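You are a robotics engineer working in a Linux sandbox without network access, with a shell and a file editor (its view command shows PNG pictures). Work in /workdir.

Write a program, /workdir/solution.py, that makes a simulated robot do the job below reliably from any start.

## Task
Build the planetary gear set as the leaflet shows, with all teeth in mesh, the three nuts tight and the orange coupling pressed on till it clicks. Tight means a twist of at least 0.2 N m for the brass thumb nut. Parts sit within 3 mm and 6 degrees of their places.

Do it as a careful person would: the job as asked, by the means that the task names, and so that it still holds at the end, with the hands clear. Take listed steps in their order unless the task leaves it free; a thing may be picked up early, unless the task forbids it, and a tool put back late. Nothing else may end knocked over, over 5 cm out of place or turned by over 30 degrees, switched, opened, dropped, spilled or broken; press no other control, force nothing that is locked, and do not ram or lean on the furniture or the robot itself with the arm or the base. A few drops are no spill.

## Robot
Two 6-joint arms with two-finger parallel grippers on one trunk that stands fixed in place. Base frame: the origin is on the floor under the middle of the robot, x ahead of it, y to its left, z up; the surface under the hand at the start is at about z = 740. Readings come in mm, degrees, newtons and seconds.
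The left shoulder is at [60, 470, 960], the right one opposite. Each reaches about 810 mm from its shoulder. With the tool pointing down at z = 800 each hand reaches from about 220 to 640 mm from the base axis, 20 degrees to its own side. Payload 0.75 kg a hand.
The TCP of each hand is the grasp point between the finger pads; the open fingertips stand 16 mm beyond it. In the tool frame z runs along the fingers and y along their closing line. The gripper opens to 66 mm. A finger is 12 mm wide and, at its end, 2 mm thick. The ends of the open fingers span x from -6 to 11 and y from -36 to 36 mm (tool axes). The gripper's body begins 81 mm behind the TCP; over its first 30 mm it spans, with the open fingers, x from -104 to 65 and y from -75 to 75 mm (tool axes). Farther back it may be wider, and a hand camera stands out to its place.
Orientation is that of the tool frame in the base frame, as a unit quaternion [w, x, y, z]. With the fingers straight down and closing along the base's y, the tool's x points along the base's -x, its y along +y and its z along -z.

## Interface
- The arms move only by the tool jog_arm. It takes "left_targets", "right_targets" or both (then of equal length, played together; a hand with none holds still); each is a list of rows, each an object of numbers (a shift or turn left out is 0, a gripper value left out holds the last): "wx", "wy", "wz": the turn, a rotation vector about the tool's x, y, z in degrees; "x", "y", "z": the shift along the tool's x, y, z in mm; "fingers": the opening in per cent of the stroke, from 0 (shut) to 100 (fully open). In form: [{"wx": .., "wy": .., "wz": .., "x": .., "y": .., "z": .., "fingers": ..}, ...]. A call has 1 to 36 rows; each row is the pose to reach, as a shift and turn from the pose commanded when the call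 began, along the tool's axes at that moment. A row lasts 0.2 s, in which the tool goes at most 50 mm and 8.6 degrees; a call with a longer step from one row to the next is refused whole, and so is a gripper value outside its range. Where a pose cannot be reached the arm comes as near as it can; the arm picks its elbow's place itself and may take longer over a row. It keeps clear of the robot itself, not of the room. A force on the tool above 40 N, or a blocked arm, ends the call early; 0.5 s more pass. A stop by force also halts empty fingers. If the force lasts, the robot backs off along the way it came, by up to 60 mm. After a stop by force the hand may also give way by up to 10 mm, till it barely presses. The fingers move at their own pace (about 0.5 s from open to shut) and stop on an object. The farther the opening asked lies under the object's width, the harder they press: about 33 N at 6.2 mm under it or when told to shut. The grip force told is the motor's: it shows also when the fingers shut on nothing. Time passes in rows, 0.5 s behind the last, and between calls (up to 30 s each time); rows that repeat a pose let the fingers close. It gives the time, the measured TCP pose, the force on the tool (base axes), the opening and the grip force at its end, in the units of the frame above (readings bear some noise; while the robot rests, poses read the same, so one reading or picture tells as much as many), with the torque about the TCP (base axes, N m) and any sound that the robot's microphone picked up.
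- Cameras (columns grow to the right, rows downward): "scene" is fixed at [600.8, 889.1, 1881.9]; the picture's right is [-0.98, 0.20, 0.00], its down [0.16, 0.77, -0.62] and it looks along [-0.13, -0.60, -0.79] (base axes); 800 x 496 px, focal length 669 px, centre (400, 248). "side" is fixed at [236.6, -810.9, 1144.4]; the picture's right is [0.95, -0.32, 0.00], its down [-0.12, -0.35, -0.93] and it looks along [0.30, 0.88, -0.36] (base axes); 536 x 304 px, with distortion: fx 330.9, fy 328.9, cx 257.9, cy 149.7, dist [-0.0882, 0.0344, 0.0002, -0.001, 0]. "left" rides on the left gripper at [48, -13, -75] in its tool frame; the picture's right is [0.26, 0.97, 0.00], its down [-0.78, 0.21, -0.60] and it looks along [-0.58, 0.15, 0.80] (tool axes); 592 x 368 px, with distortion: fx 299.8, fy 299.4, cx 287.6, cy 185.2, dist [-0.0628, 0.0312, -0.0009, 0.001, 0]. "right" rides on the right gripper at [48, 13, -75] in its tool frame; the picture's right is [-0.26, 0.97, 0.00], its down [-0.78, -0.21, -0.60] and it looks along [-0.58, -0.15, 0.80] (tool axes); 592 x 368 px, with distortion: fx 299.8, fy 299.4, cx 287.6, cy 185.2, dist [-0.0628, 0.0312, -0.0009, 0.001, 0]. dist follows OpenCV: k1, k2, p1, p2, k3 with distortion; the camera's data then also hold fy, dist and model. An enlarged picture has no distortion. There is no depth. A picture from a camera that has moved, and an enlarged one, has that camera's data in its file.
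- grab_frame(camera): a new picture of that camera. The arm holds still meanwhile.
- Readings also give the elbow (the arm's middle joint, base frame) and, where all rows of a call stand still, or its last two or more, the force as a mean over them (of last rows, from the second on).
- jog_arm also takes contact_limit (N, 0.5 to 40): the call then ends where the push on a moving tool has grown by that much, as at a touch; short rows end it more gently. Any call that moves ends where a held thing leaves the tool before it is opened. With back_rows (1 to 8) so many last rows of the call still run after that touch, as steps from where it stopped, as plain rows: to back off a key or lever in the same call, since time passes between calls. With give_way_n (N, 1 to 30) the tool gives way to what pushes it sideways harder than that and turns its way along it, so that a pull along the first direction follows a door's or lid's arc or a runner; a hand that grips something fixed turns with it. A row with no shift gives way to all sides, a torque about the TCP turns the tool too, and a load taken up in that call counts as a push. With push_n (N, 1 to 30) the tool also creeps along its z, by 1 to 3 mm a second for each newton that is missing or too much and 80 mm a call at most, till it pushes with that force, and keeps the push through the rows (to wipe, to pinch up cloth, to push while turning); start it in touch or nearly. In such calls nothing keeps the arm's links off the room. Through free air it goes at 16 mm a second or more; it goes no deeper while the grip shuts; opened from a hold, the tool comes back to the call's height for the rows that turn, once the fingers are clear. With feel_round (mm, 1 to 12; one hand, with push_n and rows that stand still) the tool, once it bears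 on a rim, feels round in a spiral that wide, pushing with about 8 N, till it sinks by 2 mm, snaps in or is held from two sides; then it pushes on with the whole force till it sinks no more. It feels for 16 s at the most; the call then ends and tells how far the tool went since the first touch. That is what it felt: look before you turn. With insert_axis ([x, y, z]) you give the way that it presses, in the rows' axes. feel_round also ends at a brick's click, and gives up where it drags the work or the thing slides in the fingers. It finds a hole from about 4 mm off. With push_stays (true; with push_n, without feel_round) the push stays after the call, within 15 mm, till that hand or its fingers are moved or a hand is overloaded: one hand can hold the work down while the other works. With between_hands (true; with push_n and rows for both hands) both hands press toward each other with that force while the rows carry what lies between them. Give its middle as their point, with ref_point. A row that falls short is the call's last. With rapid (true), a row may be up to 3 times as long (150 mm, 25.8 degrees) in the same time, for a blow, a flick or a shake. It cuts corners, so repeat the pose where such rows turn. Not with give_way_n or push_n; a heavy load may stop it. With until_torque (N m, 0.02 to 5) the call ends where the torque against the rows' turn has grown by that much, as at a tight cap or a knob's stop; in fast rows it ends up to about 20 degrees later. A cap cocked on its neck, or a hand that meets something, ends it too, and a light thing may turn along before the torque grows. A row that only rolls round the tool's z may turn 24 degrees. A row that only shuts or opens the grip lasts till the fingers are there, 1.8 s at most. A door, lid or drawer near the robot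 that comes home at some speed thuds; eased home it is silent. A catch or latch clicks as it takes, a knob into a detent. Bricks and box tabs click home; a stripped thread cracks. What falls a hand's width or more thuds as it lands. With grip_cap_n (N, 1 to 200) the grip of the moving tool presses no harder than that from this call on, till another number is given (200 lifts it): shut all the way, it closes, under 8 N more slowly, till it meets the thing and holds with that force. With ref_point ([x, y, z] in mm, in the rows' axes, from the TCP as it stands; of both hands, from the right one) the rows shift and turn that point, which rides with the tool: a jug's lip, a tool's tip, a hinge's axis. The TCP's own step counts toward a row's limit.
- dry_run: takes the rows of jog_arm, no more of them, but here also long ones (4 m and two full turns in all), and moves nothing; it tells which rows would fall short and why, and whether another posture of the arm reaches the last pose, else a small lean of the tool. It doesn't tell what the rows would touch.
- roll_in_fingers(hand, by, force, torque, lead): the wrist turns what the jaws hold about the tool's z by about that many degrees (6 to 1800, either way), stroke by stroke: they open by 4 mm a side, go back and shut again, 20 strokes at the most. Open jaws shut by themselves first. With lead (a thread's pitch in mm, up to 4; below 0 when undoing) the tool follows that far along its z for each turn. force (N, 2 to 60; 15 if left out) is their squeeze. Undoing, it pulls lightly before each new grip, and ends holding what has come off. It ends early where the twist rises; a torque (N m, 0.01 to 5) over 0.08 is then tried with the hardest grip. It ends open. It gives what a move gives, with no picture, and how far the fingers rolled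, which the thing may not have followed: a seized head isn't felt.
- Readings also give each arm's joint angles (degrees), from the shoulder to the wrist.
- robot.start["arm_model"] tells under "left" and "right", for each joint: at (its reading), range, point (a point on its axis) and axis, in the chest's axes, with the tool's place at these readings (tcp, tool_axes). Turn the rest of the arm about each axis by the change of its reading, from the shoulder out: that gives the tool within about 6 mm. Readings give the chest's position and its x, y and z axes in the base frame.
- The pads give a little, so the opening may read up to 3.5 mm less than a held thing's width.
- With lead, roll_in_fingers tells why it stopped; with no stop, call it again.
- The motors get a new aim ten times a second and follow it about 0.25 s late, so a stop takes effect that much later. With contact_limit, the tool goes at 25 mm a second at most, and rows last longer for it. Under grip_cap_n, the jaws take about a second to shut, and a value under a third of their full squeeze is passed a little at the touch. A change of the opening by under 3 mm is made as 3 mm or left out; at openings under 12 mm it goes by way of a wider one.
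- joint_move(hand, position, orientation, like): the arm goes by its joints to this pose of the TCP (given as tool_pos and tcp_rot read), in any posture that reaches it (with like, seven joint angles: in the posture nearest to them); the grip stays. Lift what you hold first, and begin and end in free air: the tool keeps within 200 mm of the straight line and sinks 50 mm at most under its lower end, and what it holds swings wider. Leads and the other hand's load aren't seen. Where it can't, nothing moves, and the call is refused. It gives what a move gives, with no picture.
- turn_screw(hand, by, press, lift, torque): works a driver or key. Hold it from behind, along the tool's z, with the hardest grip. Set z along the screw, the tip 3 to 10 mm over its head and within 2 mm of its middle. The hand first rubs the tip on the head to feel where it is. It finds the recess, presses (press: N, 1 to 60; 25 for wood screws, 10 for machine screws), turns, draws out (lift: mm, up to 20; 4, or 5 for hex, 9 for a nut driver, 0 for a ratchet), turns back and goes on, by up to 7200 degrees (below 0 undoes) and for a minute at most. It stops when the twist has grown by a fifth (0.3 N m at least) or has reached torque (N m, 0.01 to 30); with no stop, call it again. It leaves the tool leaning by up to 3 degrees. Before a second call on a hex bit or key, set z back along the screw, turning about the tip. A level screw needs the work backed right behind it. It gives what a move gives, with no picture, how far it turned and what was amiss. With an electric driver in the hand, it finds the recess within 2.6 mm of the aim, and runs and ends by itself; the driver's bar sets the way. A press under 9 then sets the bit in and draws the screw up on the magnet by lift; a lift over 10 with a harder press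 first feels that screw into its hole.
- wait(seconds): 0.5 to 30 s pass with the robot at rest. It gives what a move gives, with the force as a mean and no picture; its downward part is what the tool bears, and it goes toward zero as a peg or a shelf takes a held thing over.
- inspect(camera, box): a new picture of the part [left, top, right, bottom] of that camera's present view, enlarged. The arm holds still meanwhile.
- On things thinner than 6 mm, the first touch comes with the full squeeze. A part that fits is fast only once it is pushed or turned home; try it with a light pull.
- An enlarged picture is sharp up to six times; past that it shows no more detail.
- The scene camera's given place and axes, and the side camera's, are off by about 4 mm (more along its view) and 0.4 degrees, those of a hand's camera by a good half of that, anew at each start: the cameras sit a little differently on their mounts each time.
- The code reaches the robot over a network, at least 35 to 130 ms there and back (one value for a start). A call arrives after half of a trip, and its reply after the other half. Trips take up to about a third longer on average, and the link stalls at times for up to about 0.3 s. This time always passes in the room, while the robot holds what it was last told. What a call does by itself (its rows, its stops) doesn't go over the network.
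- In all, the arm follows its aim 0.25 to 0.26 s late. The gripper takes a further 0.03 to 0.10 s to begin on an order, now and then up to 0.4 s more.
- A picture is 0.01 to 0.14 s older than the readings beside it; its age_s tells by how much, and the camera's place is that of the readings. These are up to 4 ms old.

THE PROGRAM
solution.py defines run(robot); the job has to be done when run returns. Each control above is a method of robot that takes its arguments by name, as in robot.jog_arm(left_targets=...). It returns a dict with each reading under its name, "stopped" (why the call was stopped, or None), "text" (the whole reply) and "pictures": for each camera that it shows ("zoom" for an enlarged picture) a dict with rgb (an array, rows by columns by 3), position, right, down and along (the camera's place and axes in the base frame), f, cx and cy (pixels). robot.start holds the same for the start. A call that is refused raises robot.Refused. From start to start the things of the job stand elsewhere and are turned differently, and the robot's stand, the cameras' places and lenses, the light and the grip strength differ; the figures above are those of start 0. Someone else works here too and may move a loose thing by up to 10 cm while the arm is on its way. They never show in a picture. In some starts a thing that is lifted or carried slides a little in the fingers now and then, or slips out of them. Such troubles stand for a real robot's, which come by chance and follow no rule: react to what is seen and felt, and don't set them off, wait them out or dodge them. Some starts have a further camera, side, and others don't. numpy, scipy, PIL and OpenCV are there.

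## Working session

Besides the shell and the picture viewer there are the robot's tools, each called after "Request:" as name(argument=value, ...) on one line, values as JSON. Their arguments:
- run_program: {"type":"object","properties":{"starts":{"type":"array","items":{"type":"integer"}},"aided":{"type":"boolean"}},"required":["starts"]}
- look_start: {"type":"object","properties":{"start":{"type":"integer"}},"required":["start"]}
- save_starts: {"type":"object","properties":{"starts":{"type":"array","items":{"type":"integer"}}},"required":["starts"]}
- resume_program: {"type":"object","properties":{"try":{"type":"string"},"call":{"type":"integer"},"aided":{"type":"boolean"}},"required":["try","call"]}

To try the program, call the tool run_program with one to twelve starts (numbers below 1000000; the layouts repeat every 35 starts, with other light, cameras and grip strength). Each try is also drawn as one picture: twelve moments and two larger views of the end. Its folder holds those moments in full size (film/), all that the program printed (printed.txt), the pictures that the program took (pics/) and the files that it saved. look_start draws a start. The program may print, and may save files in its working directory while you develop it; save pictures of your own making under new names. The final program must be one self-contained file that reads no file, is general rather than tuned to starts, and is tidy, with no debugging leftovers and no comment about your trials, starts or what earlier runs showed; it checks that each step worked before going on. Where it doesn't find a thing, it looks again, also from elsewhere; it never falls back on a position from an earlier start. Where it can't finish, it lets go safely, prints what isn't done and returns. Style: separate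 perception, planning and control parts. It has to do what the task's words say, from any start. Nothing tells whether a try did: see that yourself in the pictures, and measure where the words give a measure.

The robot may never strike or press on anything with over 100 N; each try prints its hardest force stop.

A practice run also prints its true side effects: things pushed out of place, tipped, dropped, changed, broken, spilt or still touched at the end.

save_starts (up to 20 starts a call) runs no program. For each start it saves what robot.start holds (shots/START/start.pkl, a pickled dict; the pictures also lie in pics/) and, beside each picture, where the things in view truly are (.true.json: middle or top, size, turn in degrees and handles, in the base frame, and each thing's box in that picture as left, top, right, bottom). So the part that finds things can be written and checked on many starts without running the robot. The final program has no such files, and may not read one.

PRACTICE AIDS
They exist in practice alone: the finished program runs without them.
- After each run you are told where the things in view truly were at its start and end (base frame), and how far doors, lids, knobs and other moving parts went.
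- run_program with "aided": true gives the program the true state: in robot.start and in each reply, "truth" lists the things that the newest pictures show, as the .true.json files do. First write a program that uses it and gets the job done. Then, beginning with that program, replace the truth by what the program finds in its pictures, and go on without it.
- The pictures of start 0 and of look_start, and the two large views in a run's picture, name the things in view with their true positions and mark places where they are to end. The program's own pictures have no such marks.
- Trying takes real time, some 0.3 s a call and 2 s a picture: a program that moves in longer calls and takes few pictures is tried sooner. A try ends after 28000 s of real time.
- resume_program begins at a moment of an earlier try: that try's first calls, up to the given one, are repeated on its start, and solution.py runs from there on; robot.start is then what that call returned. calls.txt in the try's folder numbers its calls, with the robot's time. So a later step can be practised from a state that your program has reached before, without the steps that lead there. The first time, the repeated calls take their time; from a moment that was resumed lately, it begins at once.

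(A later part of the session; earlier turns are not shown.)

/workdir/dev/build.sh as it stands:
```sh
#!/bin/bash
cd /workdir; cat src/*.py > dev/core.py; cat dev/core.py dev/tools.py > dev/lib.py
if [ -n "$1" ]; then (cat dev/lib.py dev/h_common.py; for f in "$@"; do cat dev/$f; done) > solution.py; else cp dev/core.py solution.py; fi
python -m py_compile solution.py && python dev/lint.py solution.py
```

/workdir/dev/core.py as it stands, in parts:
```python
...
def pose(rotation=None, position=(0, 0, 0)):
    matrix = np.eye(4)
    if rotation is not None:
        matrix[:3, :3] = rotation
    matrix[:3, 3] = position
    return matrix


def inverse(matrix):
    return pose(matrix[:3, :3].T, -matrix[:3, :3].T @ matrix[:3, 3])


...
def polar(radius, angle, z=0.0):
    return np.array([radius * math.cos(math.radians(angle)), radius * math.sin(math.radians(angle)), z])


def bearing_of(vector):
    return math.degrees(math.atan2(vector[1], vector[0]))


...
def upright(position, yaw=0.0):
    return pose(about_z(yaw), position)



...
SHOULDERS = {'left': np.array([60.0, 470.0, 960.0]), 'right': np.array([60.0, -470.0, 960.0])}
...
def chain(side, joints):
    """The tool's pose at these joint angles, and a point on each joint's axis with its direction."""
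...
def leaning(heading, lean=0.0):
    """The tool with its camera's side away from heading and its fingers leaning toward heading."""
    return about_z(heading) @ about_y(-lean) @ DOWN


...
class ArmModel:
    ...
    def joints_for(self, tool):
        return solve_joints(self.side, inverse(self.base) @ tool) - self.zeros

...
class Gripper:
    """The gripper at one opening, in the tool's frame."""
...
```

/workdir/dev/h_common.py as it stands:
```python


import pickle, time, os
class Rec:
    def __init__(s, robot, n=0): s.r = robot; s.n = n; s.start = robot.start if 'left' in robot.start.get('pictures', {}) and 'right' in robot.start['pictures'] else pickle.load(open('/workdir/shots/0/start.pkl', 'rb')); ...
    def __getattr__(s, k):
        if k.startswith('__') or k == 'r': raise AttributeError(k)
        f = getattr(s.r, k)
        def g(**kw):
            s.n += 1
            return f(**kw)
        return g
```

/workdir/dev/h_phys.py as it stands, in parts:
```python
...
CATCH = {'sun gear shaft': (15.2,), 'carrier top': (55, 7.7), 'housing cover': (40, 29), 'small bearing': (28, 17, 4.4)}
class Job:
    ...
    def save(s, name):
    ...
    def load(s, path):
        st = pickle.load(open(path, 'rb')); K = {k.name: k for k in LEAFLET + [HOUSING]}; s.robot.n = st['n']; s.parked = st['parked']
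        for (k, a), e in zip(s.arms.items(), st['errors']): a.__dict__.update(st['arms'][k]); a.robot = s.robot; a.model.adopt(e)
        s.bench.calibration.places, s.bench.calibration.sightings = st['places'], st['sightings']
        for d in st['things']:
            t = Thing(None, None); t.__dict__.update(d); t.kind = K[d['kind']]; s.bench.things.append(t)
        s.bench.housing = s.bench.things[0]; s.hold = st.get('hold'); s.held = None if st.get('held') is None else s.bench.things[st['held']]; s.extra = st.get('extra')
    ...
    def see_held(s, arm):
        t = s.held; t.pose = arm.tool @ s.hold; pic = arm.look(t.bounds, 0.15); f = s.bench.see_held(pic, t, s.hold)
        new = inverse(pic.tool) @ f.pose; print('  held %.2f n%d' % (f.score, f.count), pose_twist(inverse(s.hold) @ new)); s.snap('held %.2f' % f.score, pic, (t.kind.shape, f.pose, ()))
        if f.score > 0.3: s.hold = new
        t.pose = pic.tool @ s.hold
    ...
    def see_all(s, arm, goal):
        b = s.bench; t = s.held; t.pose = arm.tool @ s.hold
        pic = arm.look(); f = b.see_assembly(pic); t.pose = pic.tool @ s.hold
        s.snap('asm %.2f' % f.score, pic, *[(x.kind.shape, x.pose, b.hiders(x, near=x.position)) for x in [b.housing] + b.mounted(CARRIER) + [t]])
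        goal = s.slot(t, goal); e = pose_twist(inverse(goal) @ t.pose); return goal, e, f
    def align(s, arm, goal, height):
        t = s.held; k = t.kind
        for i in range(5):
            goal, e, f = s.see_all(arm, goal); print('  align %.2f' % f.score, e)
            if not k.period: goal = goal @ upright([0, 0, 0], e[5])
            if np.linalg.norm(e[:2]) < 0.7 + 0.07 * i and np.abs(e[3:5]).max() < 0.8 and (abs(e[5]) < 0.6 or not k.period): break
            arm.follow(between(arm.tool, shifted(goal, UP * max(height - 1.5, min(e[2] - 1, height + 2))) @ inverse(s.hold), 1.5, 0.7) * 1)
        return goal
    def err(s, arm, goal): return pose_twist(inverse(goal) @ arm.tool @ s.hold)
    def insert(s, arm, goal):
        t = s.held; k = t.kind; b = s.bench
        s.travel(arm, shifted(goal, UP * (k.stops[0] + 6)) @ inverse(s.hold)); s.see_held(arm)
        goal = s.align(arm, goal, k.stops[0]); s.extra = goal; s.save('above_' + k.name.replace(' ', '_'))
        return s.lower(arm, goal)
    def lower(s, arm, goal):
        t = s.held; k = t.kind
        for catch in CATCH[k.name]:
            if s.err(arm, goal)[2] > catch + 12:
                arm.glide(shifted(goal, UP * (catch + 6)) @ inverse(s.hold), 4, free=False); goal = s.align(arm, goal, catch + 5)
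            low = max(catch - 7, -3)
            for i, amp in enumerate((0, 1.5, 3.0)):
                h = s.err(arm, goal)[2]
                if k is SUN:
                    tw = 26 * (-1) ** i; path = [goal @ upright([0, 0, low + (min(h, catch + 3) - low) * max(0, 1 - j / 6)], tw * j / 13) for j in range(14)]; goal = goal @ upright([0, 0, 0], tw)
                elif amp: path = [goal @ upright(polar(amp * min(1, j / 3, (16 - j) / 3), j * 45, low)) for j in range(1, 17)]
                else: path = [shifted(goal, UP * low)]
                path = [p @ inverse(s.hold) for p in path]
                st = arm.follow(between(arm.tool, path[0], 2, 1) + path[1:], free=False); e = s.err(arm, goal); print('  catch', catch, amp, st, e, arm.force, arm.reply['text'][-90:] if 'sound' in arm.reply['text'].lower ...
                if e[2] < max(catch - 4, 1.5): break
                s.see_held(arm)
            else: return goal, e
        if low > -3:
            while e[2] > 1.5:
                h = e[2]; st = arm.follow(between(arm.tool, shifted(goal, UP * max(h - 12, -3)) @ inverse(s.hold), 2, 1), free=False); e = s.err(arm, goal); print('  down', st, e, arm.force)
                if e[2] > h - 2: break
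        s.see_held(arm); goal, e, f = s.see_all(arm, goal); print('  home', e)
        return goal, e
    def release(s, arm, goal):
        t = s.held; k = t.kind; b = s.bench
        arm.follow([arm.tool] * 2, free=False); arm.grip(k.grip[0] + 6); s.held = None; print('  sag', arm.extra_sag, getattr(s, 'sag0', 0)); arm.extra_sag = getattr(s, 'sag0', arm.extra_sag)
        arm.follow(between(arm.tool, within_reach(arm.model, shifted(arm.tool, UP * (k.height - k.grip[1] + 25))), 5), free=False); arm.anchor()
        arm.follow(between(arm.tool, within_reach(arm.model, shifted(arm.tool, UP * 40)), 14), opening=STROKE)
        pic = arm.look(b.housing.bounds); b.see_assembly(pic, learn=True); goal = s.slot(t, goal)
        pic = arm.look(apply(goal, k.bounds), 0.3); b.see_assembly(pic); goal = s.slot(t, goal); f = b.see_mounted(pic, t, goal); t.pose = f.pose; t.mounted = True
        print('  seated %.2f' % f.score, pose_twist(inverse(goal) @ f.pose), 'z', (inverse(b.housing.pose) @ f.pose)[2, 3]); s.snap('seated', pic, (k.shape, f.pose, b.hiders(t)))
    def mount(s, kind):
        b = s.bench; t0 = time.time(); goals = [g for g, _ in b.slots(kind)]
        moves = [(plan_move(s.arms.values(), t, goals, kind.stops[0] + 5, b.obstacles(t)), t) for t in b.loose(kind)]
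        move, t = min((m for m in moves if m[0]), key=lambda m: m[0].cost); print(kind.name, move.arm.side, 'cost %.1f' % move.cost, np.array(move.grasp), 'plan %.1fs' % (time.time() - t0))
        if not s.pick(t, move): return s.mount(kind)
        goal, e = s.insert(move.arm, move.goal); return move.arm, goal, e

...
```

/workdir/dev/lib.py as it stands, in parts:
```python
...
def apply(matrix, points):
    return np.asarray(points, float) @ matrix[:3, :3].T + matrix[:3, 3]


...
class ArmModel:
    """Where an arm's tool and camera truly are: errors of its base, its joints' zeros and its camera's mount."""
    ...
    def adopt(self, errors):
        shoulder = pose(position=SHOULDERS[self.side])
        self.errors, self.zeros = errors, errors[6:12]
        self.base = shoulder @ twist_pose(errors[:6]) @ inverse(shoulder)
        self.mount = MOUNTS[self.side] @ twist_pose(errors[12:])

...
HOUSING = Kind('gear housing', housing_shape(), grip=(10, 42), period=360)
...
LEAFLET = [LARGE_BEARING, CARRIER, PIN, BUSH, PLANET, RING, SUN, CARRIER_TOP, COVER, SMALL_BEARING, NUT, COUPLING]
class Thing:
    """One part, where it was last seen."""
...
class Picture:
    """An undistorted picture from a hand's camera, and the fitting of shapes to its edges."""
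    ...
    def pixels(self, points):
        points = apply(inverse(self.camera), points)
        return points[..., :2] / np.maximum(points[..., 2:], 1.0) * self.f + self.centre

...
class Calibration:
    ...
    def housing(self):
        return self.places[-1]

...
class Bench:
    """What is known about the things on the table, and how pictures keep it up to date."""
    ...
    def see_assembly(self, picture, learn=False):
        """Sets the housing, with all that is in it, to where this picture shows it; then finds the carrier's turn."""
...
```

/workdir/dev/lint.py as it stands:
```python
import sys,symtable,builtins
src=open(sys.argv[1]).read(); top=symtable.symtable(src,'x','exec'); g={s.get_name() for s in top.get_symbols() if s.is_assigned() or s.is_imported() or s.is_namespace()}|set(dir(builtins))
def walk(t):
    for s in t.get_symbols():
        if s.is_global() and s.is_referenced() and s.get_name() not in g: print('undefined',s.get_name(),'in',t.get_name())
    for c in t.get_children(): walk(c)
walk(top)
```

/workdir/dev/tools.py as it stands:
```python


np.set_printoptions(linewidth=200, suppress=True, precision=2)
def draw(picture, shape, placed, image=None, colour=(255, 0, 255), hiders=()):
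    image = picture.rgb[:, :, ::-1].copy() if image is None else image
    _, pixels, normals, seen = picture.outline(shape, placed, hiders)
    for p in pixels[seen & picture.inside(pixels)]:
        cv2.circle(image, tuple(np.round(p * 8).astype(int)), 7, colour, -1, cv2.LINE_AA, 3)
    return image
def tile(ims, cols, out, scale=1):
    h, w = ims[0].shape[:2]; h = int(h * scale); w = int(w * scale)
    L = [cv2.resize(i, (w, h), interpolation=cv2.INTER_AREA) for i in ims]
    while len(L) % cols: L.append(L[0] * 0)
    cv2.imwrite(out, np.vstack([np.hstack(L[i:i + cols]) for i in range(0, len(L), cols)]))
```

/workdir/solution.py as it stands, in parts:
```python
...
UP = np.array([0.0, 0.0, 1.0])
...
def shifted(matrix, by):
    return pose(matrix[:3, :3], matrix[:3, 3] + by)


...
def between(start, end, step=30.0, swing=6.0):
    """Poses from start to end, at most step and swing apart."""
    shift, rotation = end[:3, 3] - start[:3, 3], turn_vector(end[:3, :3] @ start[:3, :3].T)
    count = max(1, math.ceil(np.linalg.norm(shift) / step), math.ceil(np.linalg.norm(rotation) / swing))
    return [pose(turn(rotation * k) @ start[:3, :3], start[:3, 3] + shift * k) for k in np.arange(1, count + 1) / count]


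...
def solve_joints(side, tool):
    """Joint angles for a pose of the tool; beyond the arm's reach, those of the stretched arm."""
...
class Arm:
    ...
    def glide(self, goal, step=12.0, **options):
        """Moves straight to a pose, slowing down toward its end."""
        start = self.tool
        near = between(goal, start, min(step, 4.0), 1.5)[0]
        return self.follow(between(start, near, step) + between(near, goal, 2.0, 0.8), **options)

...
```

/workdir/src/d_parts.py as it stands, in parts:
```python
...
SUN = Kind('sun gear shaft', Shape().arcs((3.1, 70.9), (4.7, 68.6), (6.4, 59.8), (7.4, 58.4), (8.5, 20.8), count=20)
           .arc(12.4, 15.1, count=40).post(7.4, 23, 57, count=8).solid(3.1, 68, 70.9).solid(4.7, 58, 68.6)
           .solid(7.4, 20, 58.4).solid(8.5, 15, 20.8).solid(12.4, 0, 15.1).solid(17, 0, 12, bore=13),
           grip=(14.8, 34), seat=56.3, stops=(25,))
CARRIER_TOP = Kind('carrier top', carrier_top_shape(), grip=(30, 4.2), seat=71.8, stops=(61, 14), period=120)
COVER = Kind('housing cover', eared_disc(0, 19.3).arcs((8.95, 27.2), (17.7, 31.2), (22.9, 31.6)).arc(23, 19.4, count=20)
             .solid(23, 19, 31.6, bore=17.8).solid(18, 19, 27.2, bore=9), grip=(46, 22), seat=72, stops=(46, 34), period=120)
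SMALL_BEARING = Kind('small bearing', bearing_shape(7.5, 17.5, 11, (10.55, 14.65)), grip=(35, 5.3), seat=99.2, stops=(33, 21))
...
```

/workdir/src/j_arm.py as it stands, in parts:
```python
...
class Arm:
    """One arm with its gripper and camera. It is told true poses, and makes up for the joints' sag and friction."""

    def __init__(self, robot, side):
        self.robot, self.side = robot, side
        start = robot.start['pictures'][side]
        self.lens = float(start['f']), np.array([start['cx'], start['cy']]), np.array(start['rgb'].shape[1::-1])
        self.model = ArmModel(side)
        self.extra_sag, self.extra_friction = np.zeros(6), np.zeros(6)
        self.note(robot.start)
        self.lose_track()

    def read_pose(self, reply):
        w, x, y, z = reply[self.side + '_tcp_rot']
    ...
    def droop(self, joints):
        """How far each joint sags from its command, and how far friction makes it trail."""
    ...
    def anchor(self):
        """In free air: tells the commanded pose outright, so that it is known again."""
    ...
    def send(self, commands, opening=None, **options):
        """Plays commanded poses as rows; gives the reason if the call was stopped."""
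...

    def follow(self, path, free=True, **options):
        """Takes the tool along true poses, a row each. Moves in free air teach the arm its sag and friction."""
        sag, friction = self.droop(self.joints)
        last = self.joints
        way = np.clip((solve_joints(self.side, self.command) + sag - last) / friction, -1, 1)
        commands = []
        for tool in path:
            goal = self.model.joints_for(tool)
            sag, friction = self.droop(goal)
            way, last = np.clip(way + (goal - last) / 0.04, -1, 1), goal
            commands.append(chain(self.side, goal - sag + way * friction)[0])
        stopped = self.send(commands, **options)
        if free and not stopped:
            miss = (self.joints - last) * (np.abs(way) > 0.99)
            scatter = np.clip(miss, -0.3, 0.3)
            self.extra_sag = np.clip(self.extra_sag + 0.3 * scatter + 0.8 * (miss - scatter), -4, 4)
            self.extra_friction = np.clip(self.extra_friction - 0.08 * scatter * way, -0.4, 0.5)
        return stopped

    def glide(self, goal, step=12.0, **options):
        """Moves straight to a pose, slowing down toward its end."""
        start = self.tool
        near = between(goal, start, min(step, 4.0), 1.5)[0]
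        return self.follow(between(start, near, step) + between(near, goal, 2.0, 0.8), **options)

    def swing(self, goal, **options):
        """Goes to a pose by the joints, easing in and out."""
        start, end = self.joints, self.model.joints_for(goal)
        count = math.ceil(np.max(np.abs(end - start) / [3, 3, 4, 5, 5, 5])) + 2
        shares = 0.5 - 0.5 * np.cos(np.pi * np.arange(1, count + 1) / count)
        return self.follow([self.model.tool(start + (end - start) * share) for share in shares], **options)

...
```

View /workdir/v/b.png

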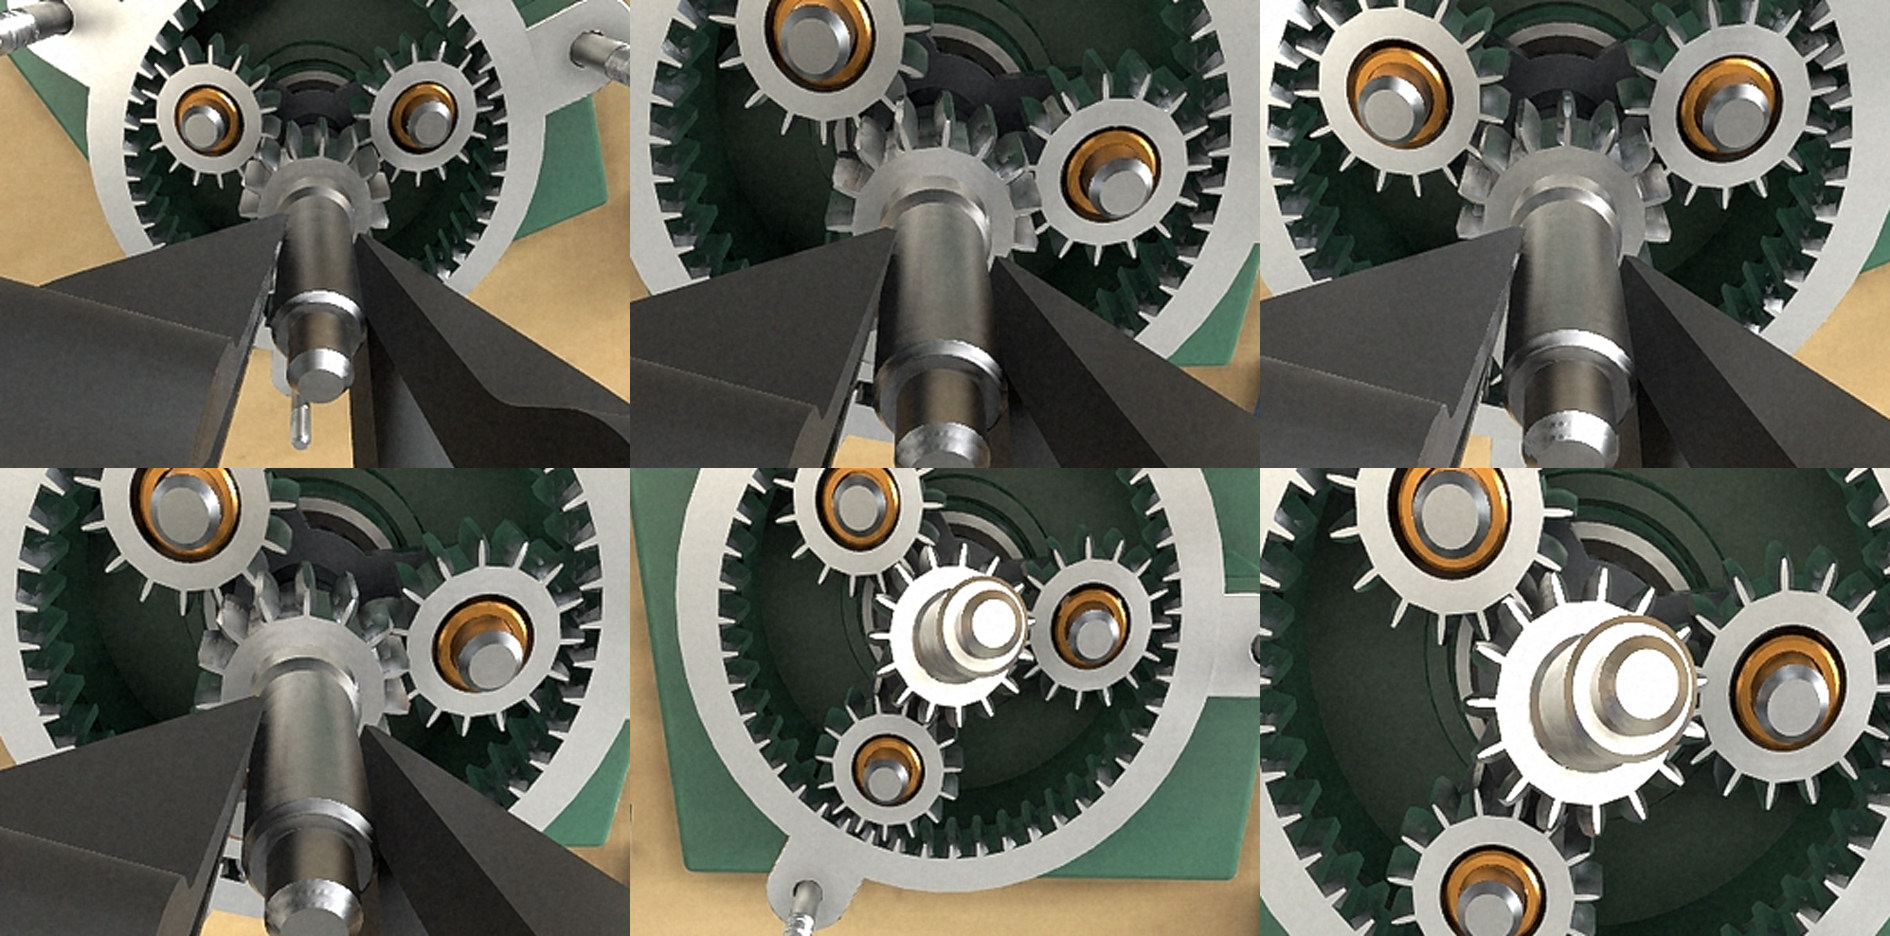

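```bash
cd /workdir && cat > dev/off.py <<'EOF'
import sys, json, pickle, glob
sys.path.insert(0,'/workdir/dev')
from lib import *
from PIL import Image
def load_pic(path, model, opening=66):
    d = json.load(open(path[:-4] + '.json')); d['rgb'] = np.array(Image.open(path).convert('RGB')); return Picture(d, model, opening)
def load_state(path):
    st = pickle.load(open(path, 'rb')); K = {k.name: k for k in LEAFLET + [HOUSING]}
    models = {s: ArmModel(s) for s in ('left', 'right')}
    for m, e in zip(models.values(), st['errors']): m.adopt(e)
    b = Bench(list(models.values())); b.calibration.places, b.calibration.sightings = st['places'], st['sightings']
    for d in st['things']:
        t = Thing(None, None); t.__dict__.update(d); t.kind = K[d['kind']]; b.things.append(t)
    b.housing = b.things[0]; return models, b, st
def rectify(pic, frame, z, half=60, res=8):
    g = np.arange(-half, half, 1 / res); X, Y = np.meshgrid(g, -g)
    P = apply(frame, np.dstack([X, Y, X * 0 + z])); return cv2.remap(pic.rgb[:, :, ::-1], pic.pixels(P).astype(np.float32), None, cv2.INTER_CUBIC)
EOF
python - <<'EOF'
import sys; sys.path.insert(0,'/workdir/dev')
from off import *
m,b,st=load_state('runs/022_start0/sun_gear_shaft.pkl')
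pic=load_pic('runs/022_start0/pics/443_zoom.png',m['left']); print(b.see_assembly(pic).score)
a=rectify(pic,b.housing.pose,71.5,56,8)
pic=load_pic('runs/020_start0/pics/414_zoom.png',m['right']); print(b.see_assembly(pic).score)
c=rectify(pic,b.housing.pose,71.5,56,8)
cv2.imwrite('v/b.png',np.hstack([a,c]))
EOF
```

```text
0.5749394644479126
0.5001034074797037
```

View /workdir/v/b.png

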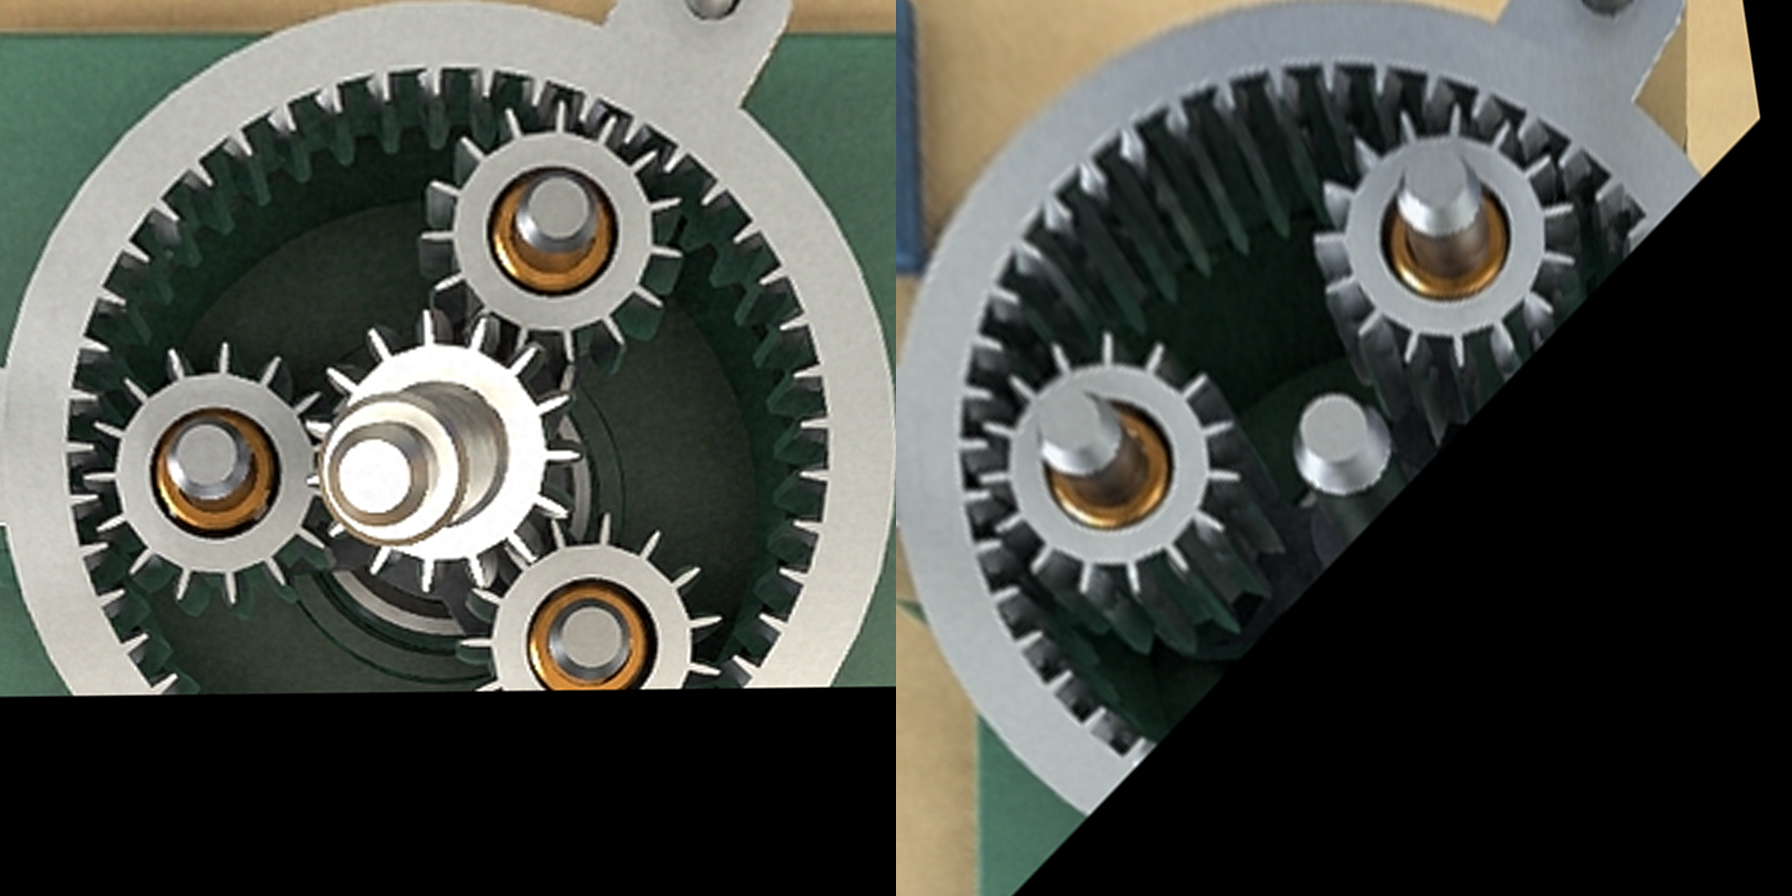

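```bash
cd /workdir && cat > dev/r4.py <<'EOF'
def run(robot):
    rng = np.random.default_rng(1); out = []
    a = Arm(robot, 'left'); a.anchor()
    for P in ([440, 110, 900], [330, 400, 900], [560, 300, 900]):
        T = pose(leaning(bearing_of(np.array(P) - SHOULDERS['left']), 0), P); a.swing(T); q0 = a.model.joints_for(T)
        for i in range(10):
            q = q0 + rng.choice([-2., 2.], 6); a.send([chain('left', q)[0]] * 3); r = a.reply
            out.append((q, a.joints, r['left_wrist_force'], r['left_torque']))
    pickle.dump(out, open('k.pkl', 'wb'))
EOF
dev/build.sh r4.py
```

```text
(no output)
```

Request:
run_program(starts=[0,1])

```text
start 0: the program ran to its end; ended at 52 s after 34 calls; force stops 0; side effects: none; picture: runs/023_start0/film.png
truly, at the start (base frame, mm): gear housing middle [489.0, 44.0, 790.0], turned -92.0 degrees; large bearing middle [431.0, 230.0, 746.0], turned -111.0 degrees; planet carrier middle [472.0, 442.0, 762.0], turned 176.0 degrees; planet pin middle [543.0, 169.0, 756.0], turned -72.0 degrees; bronze bush middle [491.0, 276.0, 749.0], turned 170.0 degrees; planet gear middle [297.0, 392.0, 748.0], turned -13.0 degrees; planet pin middle [671.0, 353.0, 756.0], turned -100.0 degrees; bronze bush middle [373.0, 359.0, 749.0], turned -44.0 degrees; planet gear middle [324.0, -14.0, 748.0], turned -109.0 degrees; planet pin middle [438.0, 351.0, 756.0], turned 20.0 degrees; bronze bush middle [477.0, 369.0, 749.0], turned 54.0 degrees; planet gear middle [404.0, 308.0, 748.0], turned 176.0 degrees; ring gear middle [522.0, -142.0, 749.0], turned 6.0 degrees; sun gear shaft middle [278.0, 331.0, 775.0], turned 134.0 degrees; carrier top middle [599.0, -301.0, 745.0], turned 168.0 degrees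; housing cover middle [318.0, -160.0, 756.0], turned -86.0 degrees
truly, at the end (base frame, mm): gear housing middle [489.0, 44.0, 790.0], turned -92.0 degrees; large bearing middle [431.0, 230.0, 746.0], turned -111.0 degrees; planet carrier middle [472.0, 442.0, 762.0], turned 176.0 degrees; planet pin middle [543.0, 169.0, 756.0], turned -72.0 degrees; bronze bush middle [491.0, 276.0, 749.0], turned 170.0 degrees; planet gear middle [297.0, 392.0, 748.0], turned -13.0 degrees; planet pin middle [671.0, 353.0, 756.0], turned -100.0 degrees; bronze bush middle [373.0, 359.0, 749.0], turned -44.0 degrees; planet gear middle [324.0, -14.0, 748.0], turned -109.0 degrees; planet pin middle [438.0, 351.0, 756.0], turned 20.0 degrees; bronze bush middle [477.0, 369.0, 749.0], turned 54.0 degrees; planet gear middle [404.0, 308.0, 748.0], turned 176.0 degrees; ring gear middle [522.0, -142.0, 749.0], turned 6.0 degrees; sun gear shaft middle [278.0, 331.0, 775.0], turned 134.0 degrees; carrier top middle [599.0, -301.0, 745.0], turned 168.0 degrees; housing cover middle [318.0, -160.0, 756.0], turned -86.0 degrees

start 1: the program ran to its end; ended at 53 s after 34 calls; force stops 0; side effects: none; picture: runs/023_start1/film.png
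truly, at the start (base frame, mm): gear housing middle [481.0, 157.0, 790.0], turned -93.0 degrees; large bearing middle [362.0, 578.0, 746.0], turned -2.0 degrees; planet carrier middle [451.0, 393.0, 762.0], turned 17.0 degrees; planet pin middle [664.0, 554.0, 756.0], turned 63.0 degrees; bronze bush middle [634.0, 187.0, 749.0], turned 168.0 degrees; planet gear middle [376.0, 503.0, 748.0], turned 103.0 degrees; planet pin middle [592.0, 316.0, 756.0], turned -123.0 degrees; bronze bush middle [368.0, 384.0, 749.0], turned -138.0 degrees; planet gear middle [284.0, 470.0, 748.0], turned -98.0 degrees; planet pin middle [590.0, 162.0, 756.0], turned -52.0 degrees; bronze bush middle [363.0, 181.0, 749.0], turned 62.0 degrees; planet gear middle [353.0, 254.0, 748.0], turned 53.0 degrees; ring gear middle [546.0, -64.0, 749.0], turned 13.0 degrees; sun gear shaft middle [279.0, 390.0, 775.0], turned -138.0 degrees; carrier top middle [427.0, -276.0, 745.0], turned 95.0 degrees; housing cover middle [347.0, -86.0, 756.0], turned 148.0 degrees
truly, at the end (base frame, mm): gear housing middle [481.0, 157.0, 790.0], turned -93.0 degrees; large bearing middle [362.0, 578.0, 746.0], turned -2.0 degrees; planet carrier middle [451.0, 393.0, 762.0], turned 17.0 degrees; planet pin middle [664.0, 554.0, 756.0], turned 63.0 degrees; bronze bush middle [634.0, 187.0, 749.0], turned 168.0 degrees; planet gear middle [376.0, 503.0, 748.0], turned 103.0 degrees; planet pin middle [592.0, 316.0, 756.0], turned -123.0 degrees; bronze bush middle [368.0, 384.0, 749.0], turned -138.0 degrees; planet gear middle [284.0, 470.0, 748.0], turned -98.0 degrees; planet pin middle [590.0, 162.0, 756.0], turned -52.0 degrees; bronze bush middle [363.0, 181.0, 749.0], turned 62.0 degrees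; planet gear middle [353.0, 254.0, 748.0], turned 53.0 degrees; ring gear middle [546.0, -64.0, 749.0], turned 13.0 degrees; sun gear shaft middle [279.0, 390.0, 775.0], turned -138.0 degrees; carrier top middle [427.0, -276.0, 745.0], turned 95.0 degrees; housing cover middle [347.0, -86.0, 756.0], turned 148.0 degrees
```

```bash
cd /workdir && python - <<'EOF'
import sys; sys.path.insert(0,'/workdir/dev')
from off import *
for f in sorted(glob.glob('runs/023*/k.pkl')):
    out=pickle.load(open(f,'rb')); E=[];Tq=[]
    for q,j,F,M in out:
        T,p,ax=chain('left',j); tau=(np.cross(ax,T[:3,3]-p)/1000)@np.array(F)+ax@np.array(M); E.append(q-j); Tq.append(tau)
    E=np.array(E).reshape(3,10,6); Tq=np.array(Tq).reshape(3,10,6)
    for k in range(3):
        e=E[k]-E[k].mean(0); t=Tq[k]-Tq[k].mean(0); K=(e*t).sum(0)/(e*e).sum(0)
        print('K Nm/deg',K,'res',(t-e*K).std(0),'e sd',e.std(0),'mean e',E[k].mean(0),'mean t',Tq[k].mean(0))
EOF
```

```text
K Nm/deg [-0.4  -0.01 -4.29 -0.66  1.65  0.02] res [0.29 0.85 2.1  0.1  1.8  0.02] e sd [0.15 0.77 0.33 0.13 0.27 0.17] mean e [-0.04 -1.2  -0.79 -0.08  0.15 -0.  ] mean t [ 0.03  0.68  0.27  0.   -0.11  0.01]
K Nm/deg [-0.5  -1.38 -3.39 -0.03 -0.45  0.  ] res [0.18 0.55 0.62 0.16 0.72 0.03] e sd [0.15 0.49 0.34 0.13 0.3  0.2 ] mean e [-0.04 -0.61 -0.21  0.07 -0.06 -0.09] mean t [-0.07 -0.01 -0.32 -0.04 -0.17 -0.  ]
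K Nm/deg [ 0.29 -0.05 -6.67  0.15  6.28  0.  ] res [0.18 0.99 1.68 0.1  1.86 0.02] e sd [0.08 0.86 0.32 0.17 0.17 0.23] mean e [-0.03 -1.24 -0.4  -0.01 -0.03 -0.01] mean t [ 0.09  0.42 -0.    0.01 -0.21 -0.01]
K Nm/deg [ 0.55 -0.3   0.94 -0.38 -6.43 -0.02] res [0.29 0.99 2.72 0.11 1.53 0.03] e sd [0.15 0.74 0.39 0.17 0.22 0.19] mean e [ 0.07 -1.6  -0.   -0.04 -0.32  0.11] mean t [ 0.14  0.58 -0.23  0.06 -0.45  0.  ]
K Nm/deg [-0.27 -1.16 -3.66 -0.05 -0.53  0.03] res [0.17 0.56 1.11 0.12 0.86 0.05] e sd [0.26 0.54 0.34 0.21 0.23 0.26] mean e [ 0.04 -0.74 -0.28 -0.02  0.11  0.03] mean t [0.08 0.13 0.09 0.05 0.02 0.01]
K Nm/deg [-0.31 -0.03 -2.66 -0.57 -0.48 -0.09] res [0.34 0.97 2.09 0.13 2.19 0.02] e sd [0.16 0.86 0.61 0.15 0.29 0.28] mean e [-0.11 -1.27 -0.48  0.04  0.02 -0.16] mean t [-0.05  0.49 -0.03 -0.02 -0.28  0.01]
```

```bash
cd /workdir && cat > dev/r4.py <<'EOF'
def run(robot):
    rng = np.random.default_rng(1); out = []
    a = Arm(robot, 'left'); a.anchor()
    for P in ([335, 130, 900], [560, 540, 900]):
        T = pose(leaning(bearing_of(np.array(P) - SHOULDERS['left']), 0), P); a.swing(T, opening=0)
        a.glide(shifted(T, UP * -125), 20); C = a.command
        a.send(between(C, shifted(C, UP * -40), 4)); C = a.command
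        seq = [(0, 0, z) for z in (8, 14, 8, 0, -8, -14, -8, 0)] + [(x, 0, -6) for x in (6, 12, 0, -6, -12, 0)] + [(0, y, -6) for y in (6, 12, 0, -6, -12, 0)]
        for d in seq:
            G = shifted(C, np.array(d)); st = a.send(between(a.command, G, 4) + [G] * 2); r = a.reply
            out.append((solve_joints('left', G), a.joints, r['left_wrist_force'], r['left_torque']))
            if st: print('stopped', st); break
        a.glide(T, 20)
    pickle.dump(out, open('k.pkl', 'wb'))
EOF
dev/build.sh r4.py; sed -i '1i import pickle' solution.py
```

```text
(no output)
```

Request:
run_program(starts=[0])

```text
start 0: the program ran to its end; ended at 55 s after 30 calls; force stops 2, the hardest at 46 N; side effects: none; picture: runs/024_start0/film.png
truly, at the start (base frame, mm): gear housing middle [489.0, 44.0, 790.0], turned -92.0 degrees; large bearing middle [431.0, 230.0, 746.0], turned -111.0 degrees; planet carrier middle [472.0, 442.0, 762.0], turned 176.0 degrees; planet pin middle [543.0, 169.0, 756.0], turned -72.0 degrees; bronze bush middle [491.0, 276.0, 749.0], turned 170.0 degrees; planet gear middle [297.0, 392.0, 748.0], turned -13.0 degrees; planet pin middle [671.0, 353.0, 756.0], turned -100.0 degrees; bronze bush middle [373.0, 359.0, 749.0], turned -44.0 degrees; planet gear middle [324.0, -14.0, 748.0], turned -109.0 degrees; planet pin middle [438.0, 351.0, 756.0], turned 20.0 degrees; bronze bush middle [477.0, 369.0, 749.0], turned 54.0 degrees; planet gear middle [404.0, 308.0, 748.0], turned 176.0 degrees; ring gear middle [522.0, -142.0, 749.0], turned 6.0 degrees; sun gear shaft middle [278.0, 331.0, 775.0], turned 134.0 degrees; carrier top middle [599.0, -301.0, 745.0], turned 168.0 degrees; housing cover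 middle [318.0, -160.0, 756.0], turned -86.0 degrees
truly, at the end (base frame, mm): gear housing middle [489.0, 44.0, 790.0], turned -92.0 degrees; large bearing middle [431.0, 230.0, 746.0], turned -111.0 degrees; planet carrier middle [472.0, 442.0, 762.0], turned 176.0 degrees; planet pin middle [543.0, 169.0, 756.0], turned -72.0 degrees; bronze bush middle [491.0, 276.0, 749.0], turned 170.0 degrees; planet gear middle [297.0, 392.0, 748.0], turned -13.0 degrees; planet pin middle [671.0, 353.0, 756.0], turned -100.0 degrees; bronze bush middle [373.0, 359.0, 749.0], turned -44.0 degrees; planet gear middle [324.0, -14.0, 748.0], turned -109.0 degrees; planet pin middle [438.0, 351.0, 756.0], turned 20.0 degrees; bronze bush middle [477.0, 369.0, 749.0], turned 54.0 degrees; planet gear middle [404.0, 308.0, 748.0], turned 176.0 degrees; ring gear middle [522.0, -142.0, 749.0], turned 6.0 degrees; sun gear shaft middle [278.0, 331.0, 775.0], turned 134.0 degrees; carrier top middle [599.0, -301.0, 745.0], turned 168.0 degrees; housing cover middle [318.0, -160.0, 756.0], turned -86.0 degrees
stopped stopped in row 2 (left hand): the force on the tool passed its limit at 40 N (the readings are from after the stop); the commanded pose is now the measured one
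```

```bash
cd /workdir && python - <<'EOF'
import sys; sys.path.insert(0,'/workdir/dev')
from off import *
for f in sorted(glob.glob('runs/024*/k.pkl')):
    out=pickle.load(open(f,'rb')); E=[];Tq=[]
    for q,j,F,M in out:
        T,p,ax=chain('left',j); tau=(np.cross(ax,T[:3,3]+T[:3,2]*16-p)/1000)@np.array(F); E.append(q-j); Tq.append(tau)
        print(T[:3,3].round(1), 'e',q-j,'F',np.array(F),np.array(M),'tau',-tau)
EOF
```

```text
[333.6 132.2 757.6] e [ 0.03 -1.05 -0.03  0.06  0.46 -0.01] F [ 3.3 -3.9 -5.1] [-0.22 -0.12 -0.02] tau [-0.05 -1.1   1.11 -0.02  1.11  0.  ]
[332.8 132.6 763.1] e [ 0.03 -1.09 -0.09  0.19  0.35 -0.1 ] F [ 4.  -5.6 -6.3] [-0.1  -0.15 -0.02] tau [ 0.18 -1.27  1.58  0.06  1.5   0.  ]
[333.9 131.2 763.1] e [ 0.08 -0.34 -0.01  0.06 -0.01 -0.07] F [ 1.9 -1.5 -0.7] [ 0.21  0.14 -0.03] tau [-0.23  0.2   0.85 -0.08  0.51 -0.  ]
[335.3 129.1 760.7] e [ 0.11  0.42 -0.05  0.08  0.04  0.05] F [-0.8  0.9  4.2] [ 0.24  0.11 -0.03] tau [ 0.02  1.58  0.4   0.01 -0.25 -0.  ]
[335.3 129.2 757.1] e [ 0.07  0.97 -0.    0.16 -0.66 -0.14] F [-5.8  7.4 13.7] [ 0.14  0.11 -0.01] tau [-0.06  3.95 -1.08 -0.02 -2.   -0.  ]
[335.3 129.1 756.9] e [ 0.11  1.8  -0.13  0.09 -1.26  0.04] F [-7.2  9.8 29.4] [0.44 0.35 0.  ] tau [-0.24 10.23  1.12 -0.09 -2.55  0.  ]
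[335.3 129.2 757.1] e [ 0.07  0.97 -0.    0.16 -0.66 -0.14] F [-5.7  5.7 18. ] [ 0.11  0.07 -0.03] tau [ 0.37  6.13  0.43  0.13 -1.69 -0.  ]
[335.2 129.3 757.2] e [ 0.08 -0.06 -0.01  0.15  0.38 -0.13] F [-0.3  0.6  0.4] [-0.19 -0.21 -0.05] tau [-0.06  0.03 -0.19 -0.02 -0.14 -0.  ]
[335.5 129.1 757.1] e [ 0.63  0.96 -0.54  0.28 -0.59 -0.09] F [-11.5  12.2  14.6] [-0.1  -0.08 -0.04] tau [ 0.56  2.74 -4.01  0.19 -3.6   0.  ]
[335.8 129.  757.3] e [ 1.14  1.2  -0.98  0.47 -0.95 -0.21] F [-15.8  15.6  18.7] [-0.05  0.   -0.06] tau [ 1.09  3.37 -5.4   0.38 -4.8   0.  ]
[335.6 129.1 757.4] e [-0.02  0.57  0.38  0.37 -0.95 -0.79] F [-1.7  0.9 15.6] [ 0.25  0.29 -0.09] tau [ 0.33  6.45  2.59  0.12 -0.37  0.  ]
[335.4 129.4 757.5] e [-0.57  0.51  0.51  0.17 -0.21 -0.7 ] F [ 3.4 -2.9 10.6] [ 0.3   0.29 -0.1 ] tau [-0.36  5.61  4.17 -0.12  0.99 -0.  ]
[335.3 129.5 757.5] e [-1.16  0.38  0.79  0.03  0.37 -0.67] F [ 9.  -6.5  5.1] [ 0.25  0.24 -0.02] tau [-1.28  4.58  5.71 -0.43  2.34  0.  ]
[335.2 129.4 757.3] e [ 0.07  0.88 -0.3   0.16 -0.02 -0.2 ] F [-6.5  7.7 10.1] [-0.06 -0.14 -0.08] tau [ 0.09  2.22 -2.14  0.03 -2.14 -0.  ]
[335.4 129.5 757.2] e [ 0.54  0.37  0.73  0.17 -0.29  0.16] F [ 2.2 -4.3  9.7] [ 0.35  0.25 -0.06] tau [0.44 5.28 4.11 0.15 1.06 0.  ]
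[335.4 129.9 757.4] e [0.96 0.21 1.12 0.36 0.31 0.19] F [  4.3 -10.    4.2] [ 0.25  0.14 -0.04] tau [ 1.29  4.13  5.41  0.44  2.29 -0.  ]
[335.3 129.7 757.3] e [-0.04  0.88 -0.29  0.38 -0.08 -0.47] F [-7.3  8.  10.7] [-0.1  -0.03 -0.03] tau [ 0.28  2.32 -2.33  0.09 -2.3   0.  ]
[335.2 129.2 757.2] e [-0.4   1.11 -0.8   0.14 -0.51 -0.5 ] F [-9.7 15.5 16.1] [-0.15 -0.05 -0.01] tau [-0.96  3.08 -4.3  -0.34 -3.92 -0.  ]
[336.  127.2 757.3] e [-0.82  1.18 -0.95  0.2  -1.05 -0.6 ] F [-12.2  18.3  18.6] [-0.06  0.07  0.03] tau [-0.87  3.39 -5.32 -0.31 -4.77 -0.  ]
[336.1 127.7 757.3] e [ 0.12  0.51  0.46  0.15 -0.67  0.26] F [ 0.5 -0.6 12.8] [0.36 0.24 0.01] tau [-0.01  5.8   3.09 -0.    0.19 -0.  ]
[562.2 536.8 755.6] e [ 0.16  1.23 -0.09  1.17 -1.1  -0.39] F [-8.2 -0.3  3.6] [-0.08 -0.18  0.07] tau [-0.4   0.02 -2.25 -0.14 -1.76  0.  ]
```

```bash
cd /workdir && python - <<'EOF'
import sys; sys.path.insert(0,'/workdir/dev')
from off import *
out=pickle.load(open(glob.glob('runs/024*/k.pkl')[0],'rb'))[:20]
for name,data in (('press',out),('free0',pickle.load(open('runs/023_start0/k.pkl','rb'))[:10]),('free1',pickle.load(open('runs/023_start0/k.pkl','rb'))[10:20]),('free2',pickle.load(open('runs/023_start0/k.pkl','rb'))[20:])):
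  for mode in ('pinv','full'):
    A=[];y=[]
    for q,j,F,M in data:
        T,p,ax=chain('left',j); Jv=(np.cross(ax,T[:3,3]-p)/1000)
        G=np.linalg.pinv(Jv) if mode=='pinv' else np.linalg.inv(np.hstack([Jv,ax]))[:3]
        A.append(np.hstack([-G*(q-j),np.eye(3)])); y.append(F)
    A=np.vstack(A); y=np.concatenate(y); x=np.linalg.lstsq(A,y,rcond=None)[0]; print(name,mode,x,'res',(A@x-y).std())
EOF
```

```text
press pinv [ 1.01  3.25  5.27  4.34  3.29  0.   -0.07  1.03  4.36] res 2.0672019806758253
press full [  1.2    3.99   2.82 -12.17   1.53  -0.41  -0.09   0.63   4.2 ] res 1.820586877632631
free0 pinv [ 1.32  2.98  8.96  0.58  5.14  0.    6.92 -6.64  6.63] res 4.132692634523371
free0 full [ -1.39   2.43   1.58 120.74  -2.85   0.52  -2.86   2.61   2.08] res 2.8339928283900093
free1 pinv [ 0.71  2.13  3.92  0.36  0.85 -0.    0.51 -0.49  4.4 ] res 1.250402507441589
free1 full [ 0.57  2.14  2.29  3.01  0.23  0.06 -1.3  -0.    3.4 ] res 0.8756110041531079
free2 pinv [  1.45   1.1   10.99  -1.44 -12.68  -0.     7.51  -2.46   2.37] res 2.743964300565987
free2 full [-0.59  2.12  1.76  4.74  2.39  0.63 -4.42  1.74  2.47] res 2.0346405526951745
```

```bash
cd /workdir && python - <<'EOF'
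p='src/j_arm.py'; s=open(p).read()
a=s.index("    def follow(self"); b=s.index("    def glide(self")
s=s[:a]+'''    def lead_for(self, joints, force):
        """How far the joints' commands must lead for the fingertips to push with this force."""
        tool, points, axes = chain(self.side, joints)
        return np.cross(axes, apply(tool, Gripper.PINCH) - points) @ force / 1000 / self.STIFFNESS

    def follow(self, path, free=True, forces=None, **options):
        """Takes the tool along true poses, a row each, pushing with the given forces if any.

        Moves in free air teach the arm its sag and friction.
        """
        sag, friction = self.droop(self.joints)
        last = self.joints
        way = np.clip((solve_joints(self.side, self.command) + sag - last) / friction, -1, 1)
        commands = []
        for tool, force in zip(path, itertools.repeat(np.zeros(3)) if forces is None else forces):
            goal = self.model.joints_for(tool)
            (sag, friction), lead = self.droop(goal), self.lead_for(goal, force)
            way, last = np.clip(way + (goal - last) / 0.04, -1, 1), goal
            commands.append(chain(self.side, goal - sag + lead + np.clip(way + lead / 0.07, -1, 1) * friction)[0])
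        stopped = self.send(commands, **options)
        if free and forces is None and not stopped:
            miss = (self.joints - last) * (np.abs(way) > 0.99)
            scatter = np.clip(miss, -0.3, 0.3)
            self.extra_sag = np.clip(self.extra_sag + 0.3 * scatter + 0.8 * (miss - scatter), -4, 4)
            self.extra_friction = np.clip(self.extra_friction - 0.08 * scatter * way, -0.4, 0.5)
        return stopped

'''+s[b:]
s=s.replace('''friction."""

    def __init__(self, robot, side):''','''friction."""

    STIFFNESS = np.array([1.05, 4.0, 4.0, 1.0, 2.5, 0.5])        # of the joints, in N m a degree

    def __init__(self, robot, side):''')
open(p,'w').write(s)
p='dev/h_phys.py'; s=open(p).read()
a=s.index("    def lower(s"); b=s.index("    def release(s")
s=s[:a]+'''    def lower(s, arm, goal):
        t = s.held; k = t.kind
        for catch in CATCH[k.name]:
            if s.err(arm, goal)[2] > catch + 12:
                arm.glide(shifted(goal, UP * (catch + 6)) @ inverse(s.hold), 4, free=False); goal = s.align(arm, goal, catch + 5)
            low = max(catch - 6, -3)
            st = arm.follow(between(arm.tool, shifted(goal, UP * low) @ inverse(s.hold), 2, 1), free=False); e = s.err(arm, goal); print('  catch', catch, st, e, arm.force)
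            for i, (amp, F) in enumerate(((1.5, 4), (3.0, 6), (3.0, 9))):
                h = e[2]
                if h < max(catch - 4.5, 1.5): break
                if k is SUN:
                    tw = 26 * (-1) ** i; path = [goal @ upright([0, 0, h], tw * j / 13) for j in [0] + list(range(14))]; goal = goal @ upright([0, 0, 0], tw)
                else: path = [goal @ upright(polar(amp * min(1, j / 3, (16 - j) / 3), j * 45, h)) for j in range(0, 17)]
                st = arm.follow([p @ inverse(s.hold) for p in path], forces=[-UP * F * min(1, (j + 1) / 2) for j in range(len(path))]); e = s.err(arm, goal); print('  work', amp, F, st, e, arm.force)
                s.see_held(arm); e = s.err(arm, goal)
            if e[2] > max(catch - 4.5, 1.5): return goal, e
        while e[2] > 1.5:
            h = e[2]; st = arm.follow(between(arm.tool, shifted(goal, UP * max(h - 12, -3)) @ inverse(s.hold), 2, 1), free=False); e = s.err(arm, goal); print('  down', st, e, arm.force)
            if e[2] > h - 2: break
        s.see_held(arm); goal, e, f = s.see_all(arm, goal); print('  home', e)
        return goal, e
'''+s[b:]
open(p,'w').write(s)
EOF
cat > dev/r3.py <<'EOF'
def run(robot):
    j = Job(Rec(robot)); j.load('/workdir/runs/022_start0/above_sun_gear_shaft.pkl'); arm = j.arms['left']
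    goal, e = j.lower(arm, j.extra)
    if e[2] > 3: return
    j.release(arm, goal); j.save('sun')
    for k in (CARRIER_TOP, COVER, SMALL_BEARING):
        arm, goal, e = j.mount(k)
        if e[2] > 3: break
        j.release(arm, goal); j.save(k.name.replace(' ', '_'))
EOF
dev/build.sh h_phys.py r3.py
```

```text
(no output)
```

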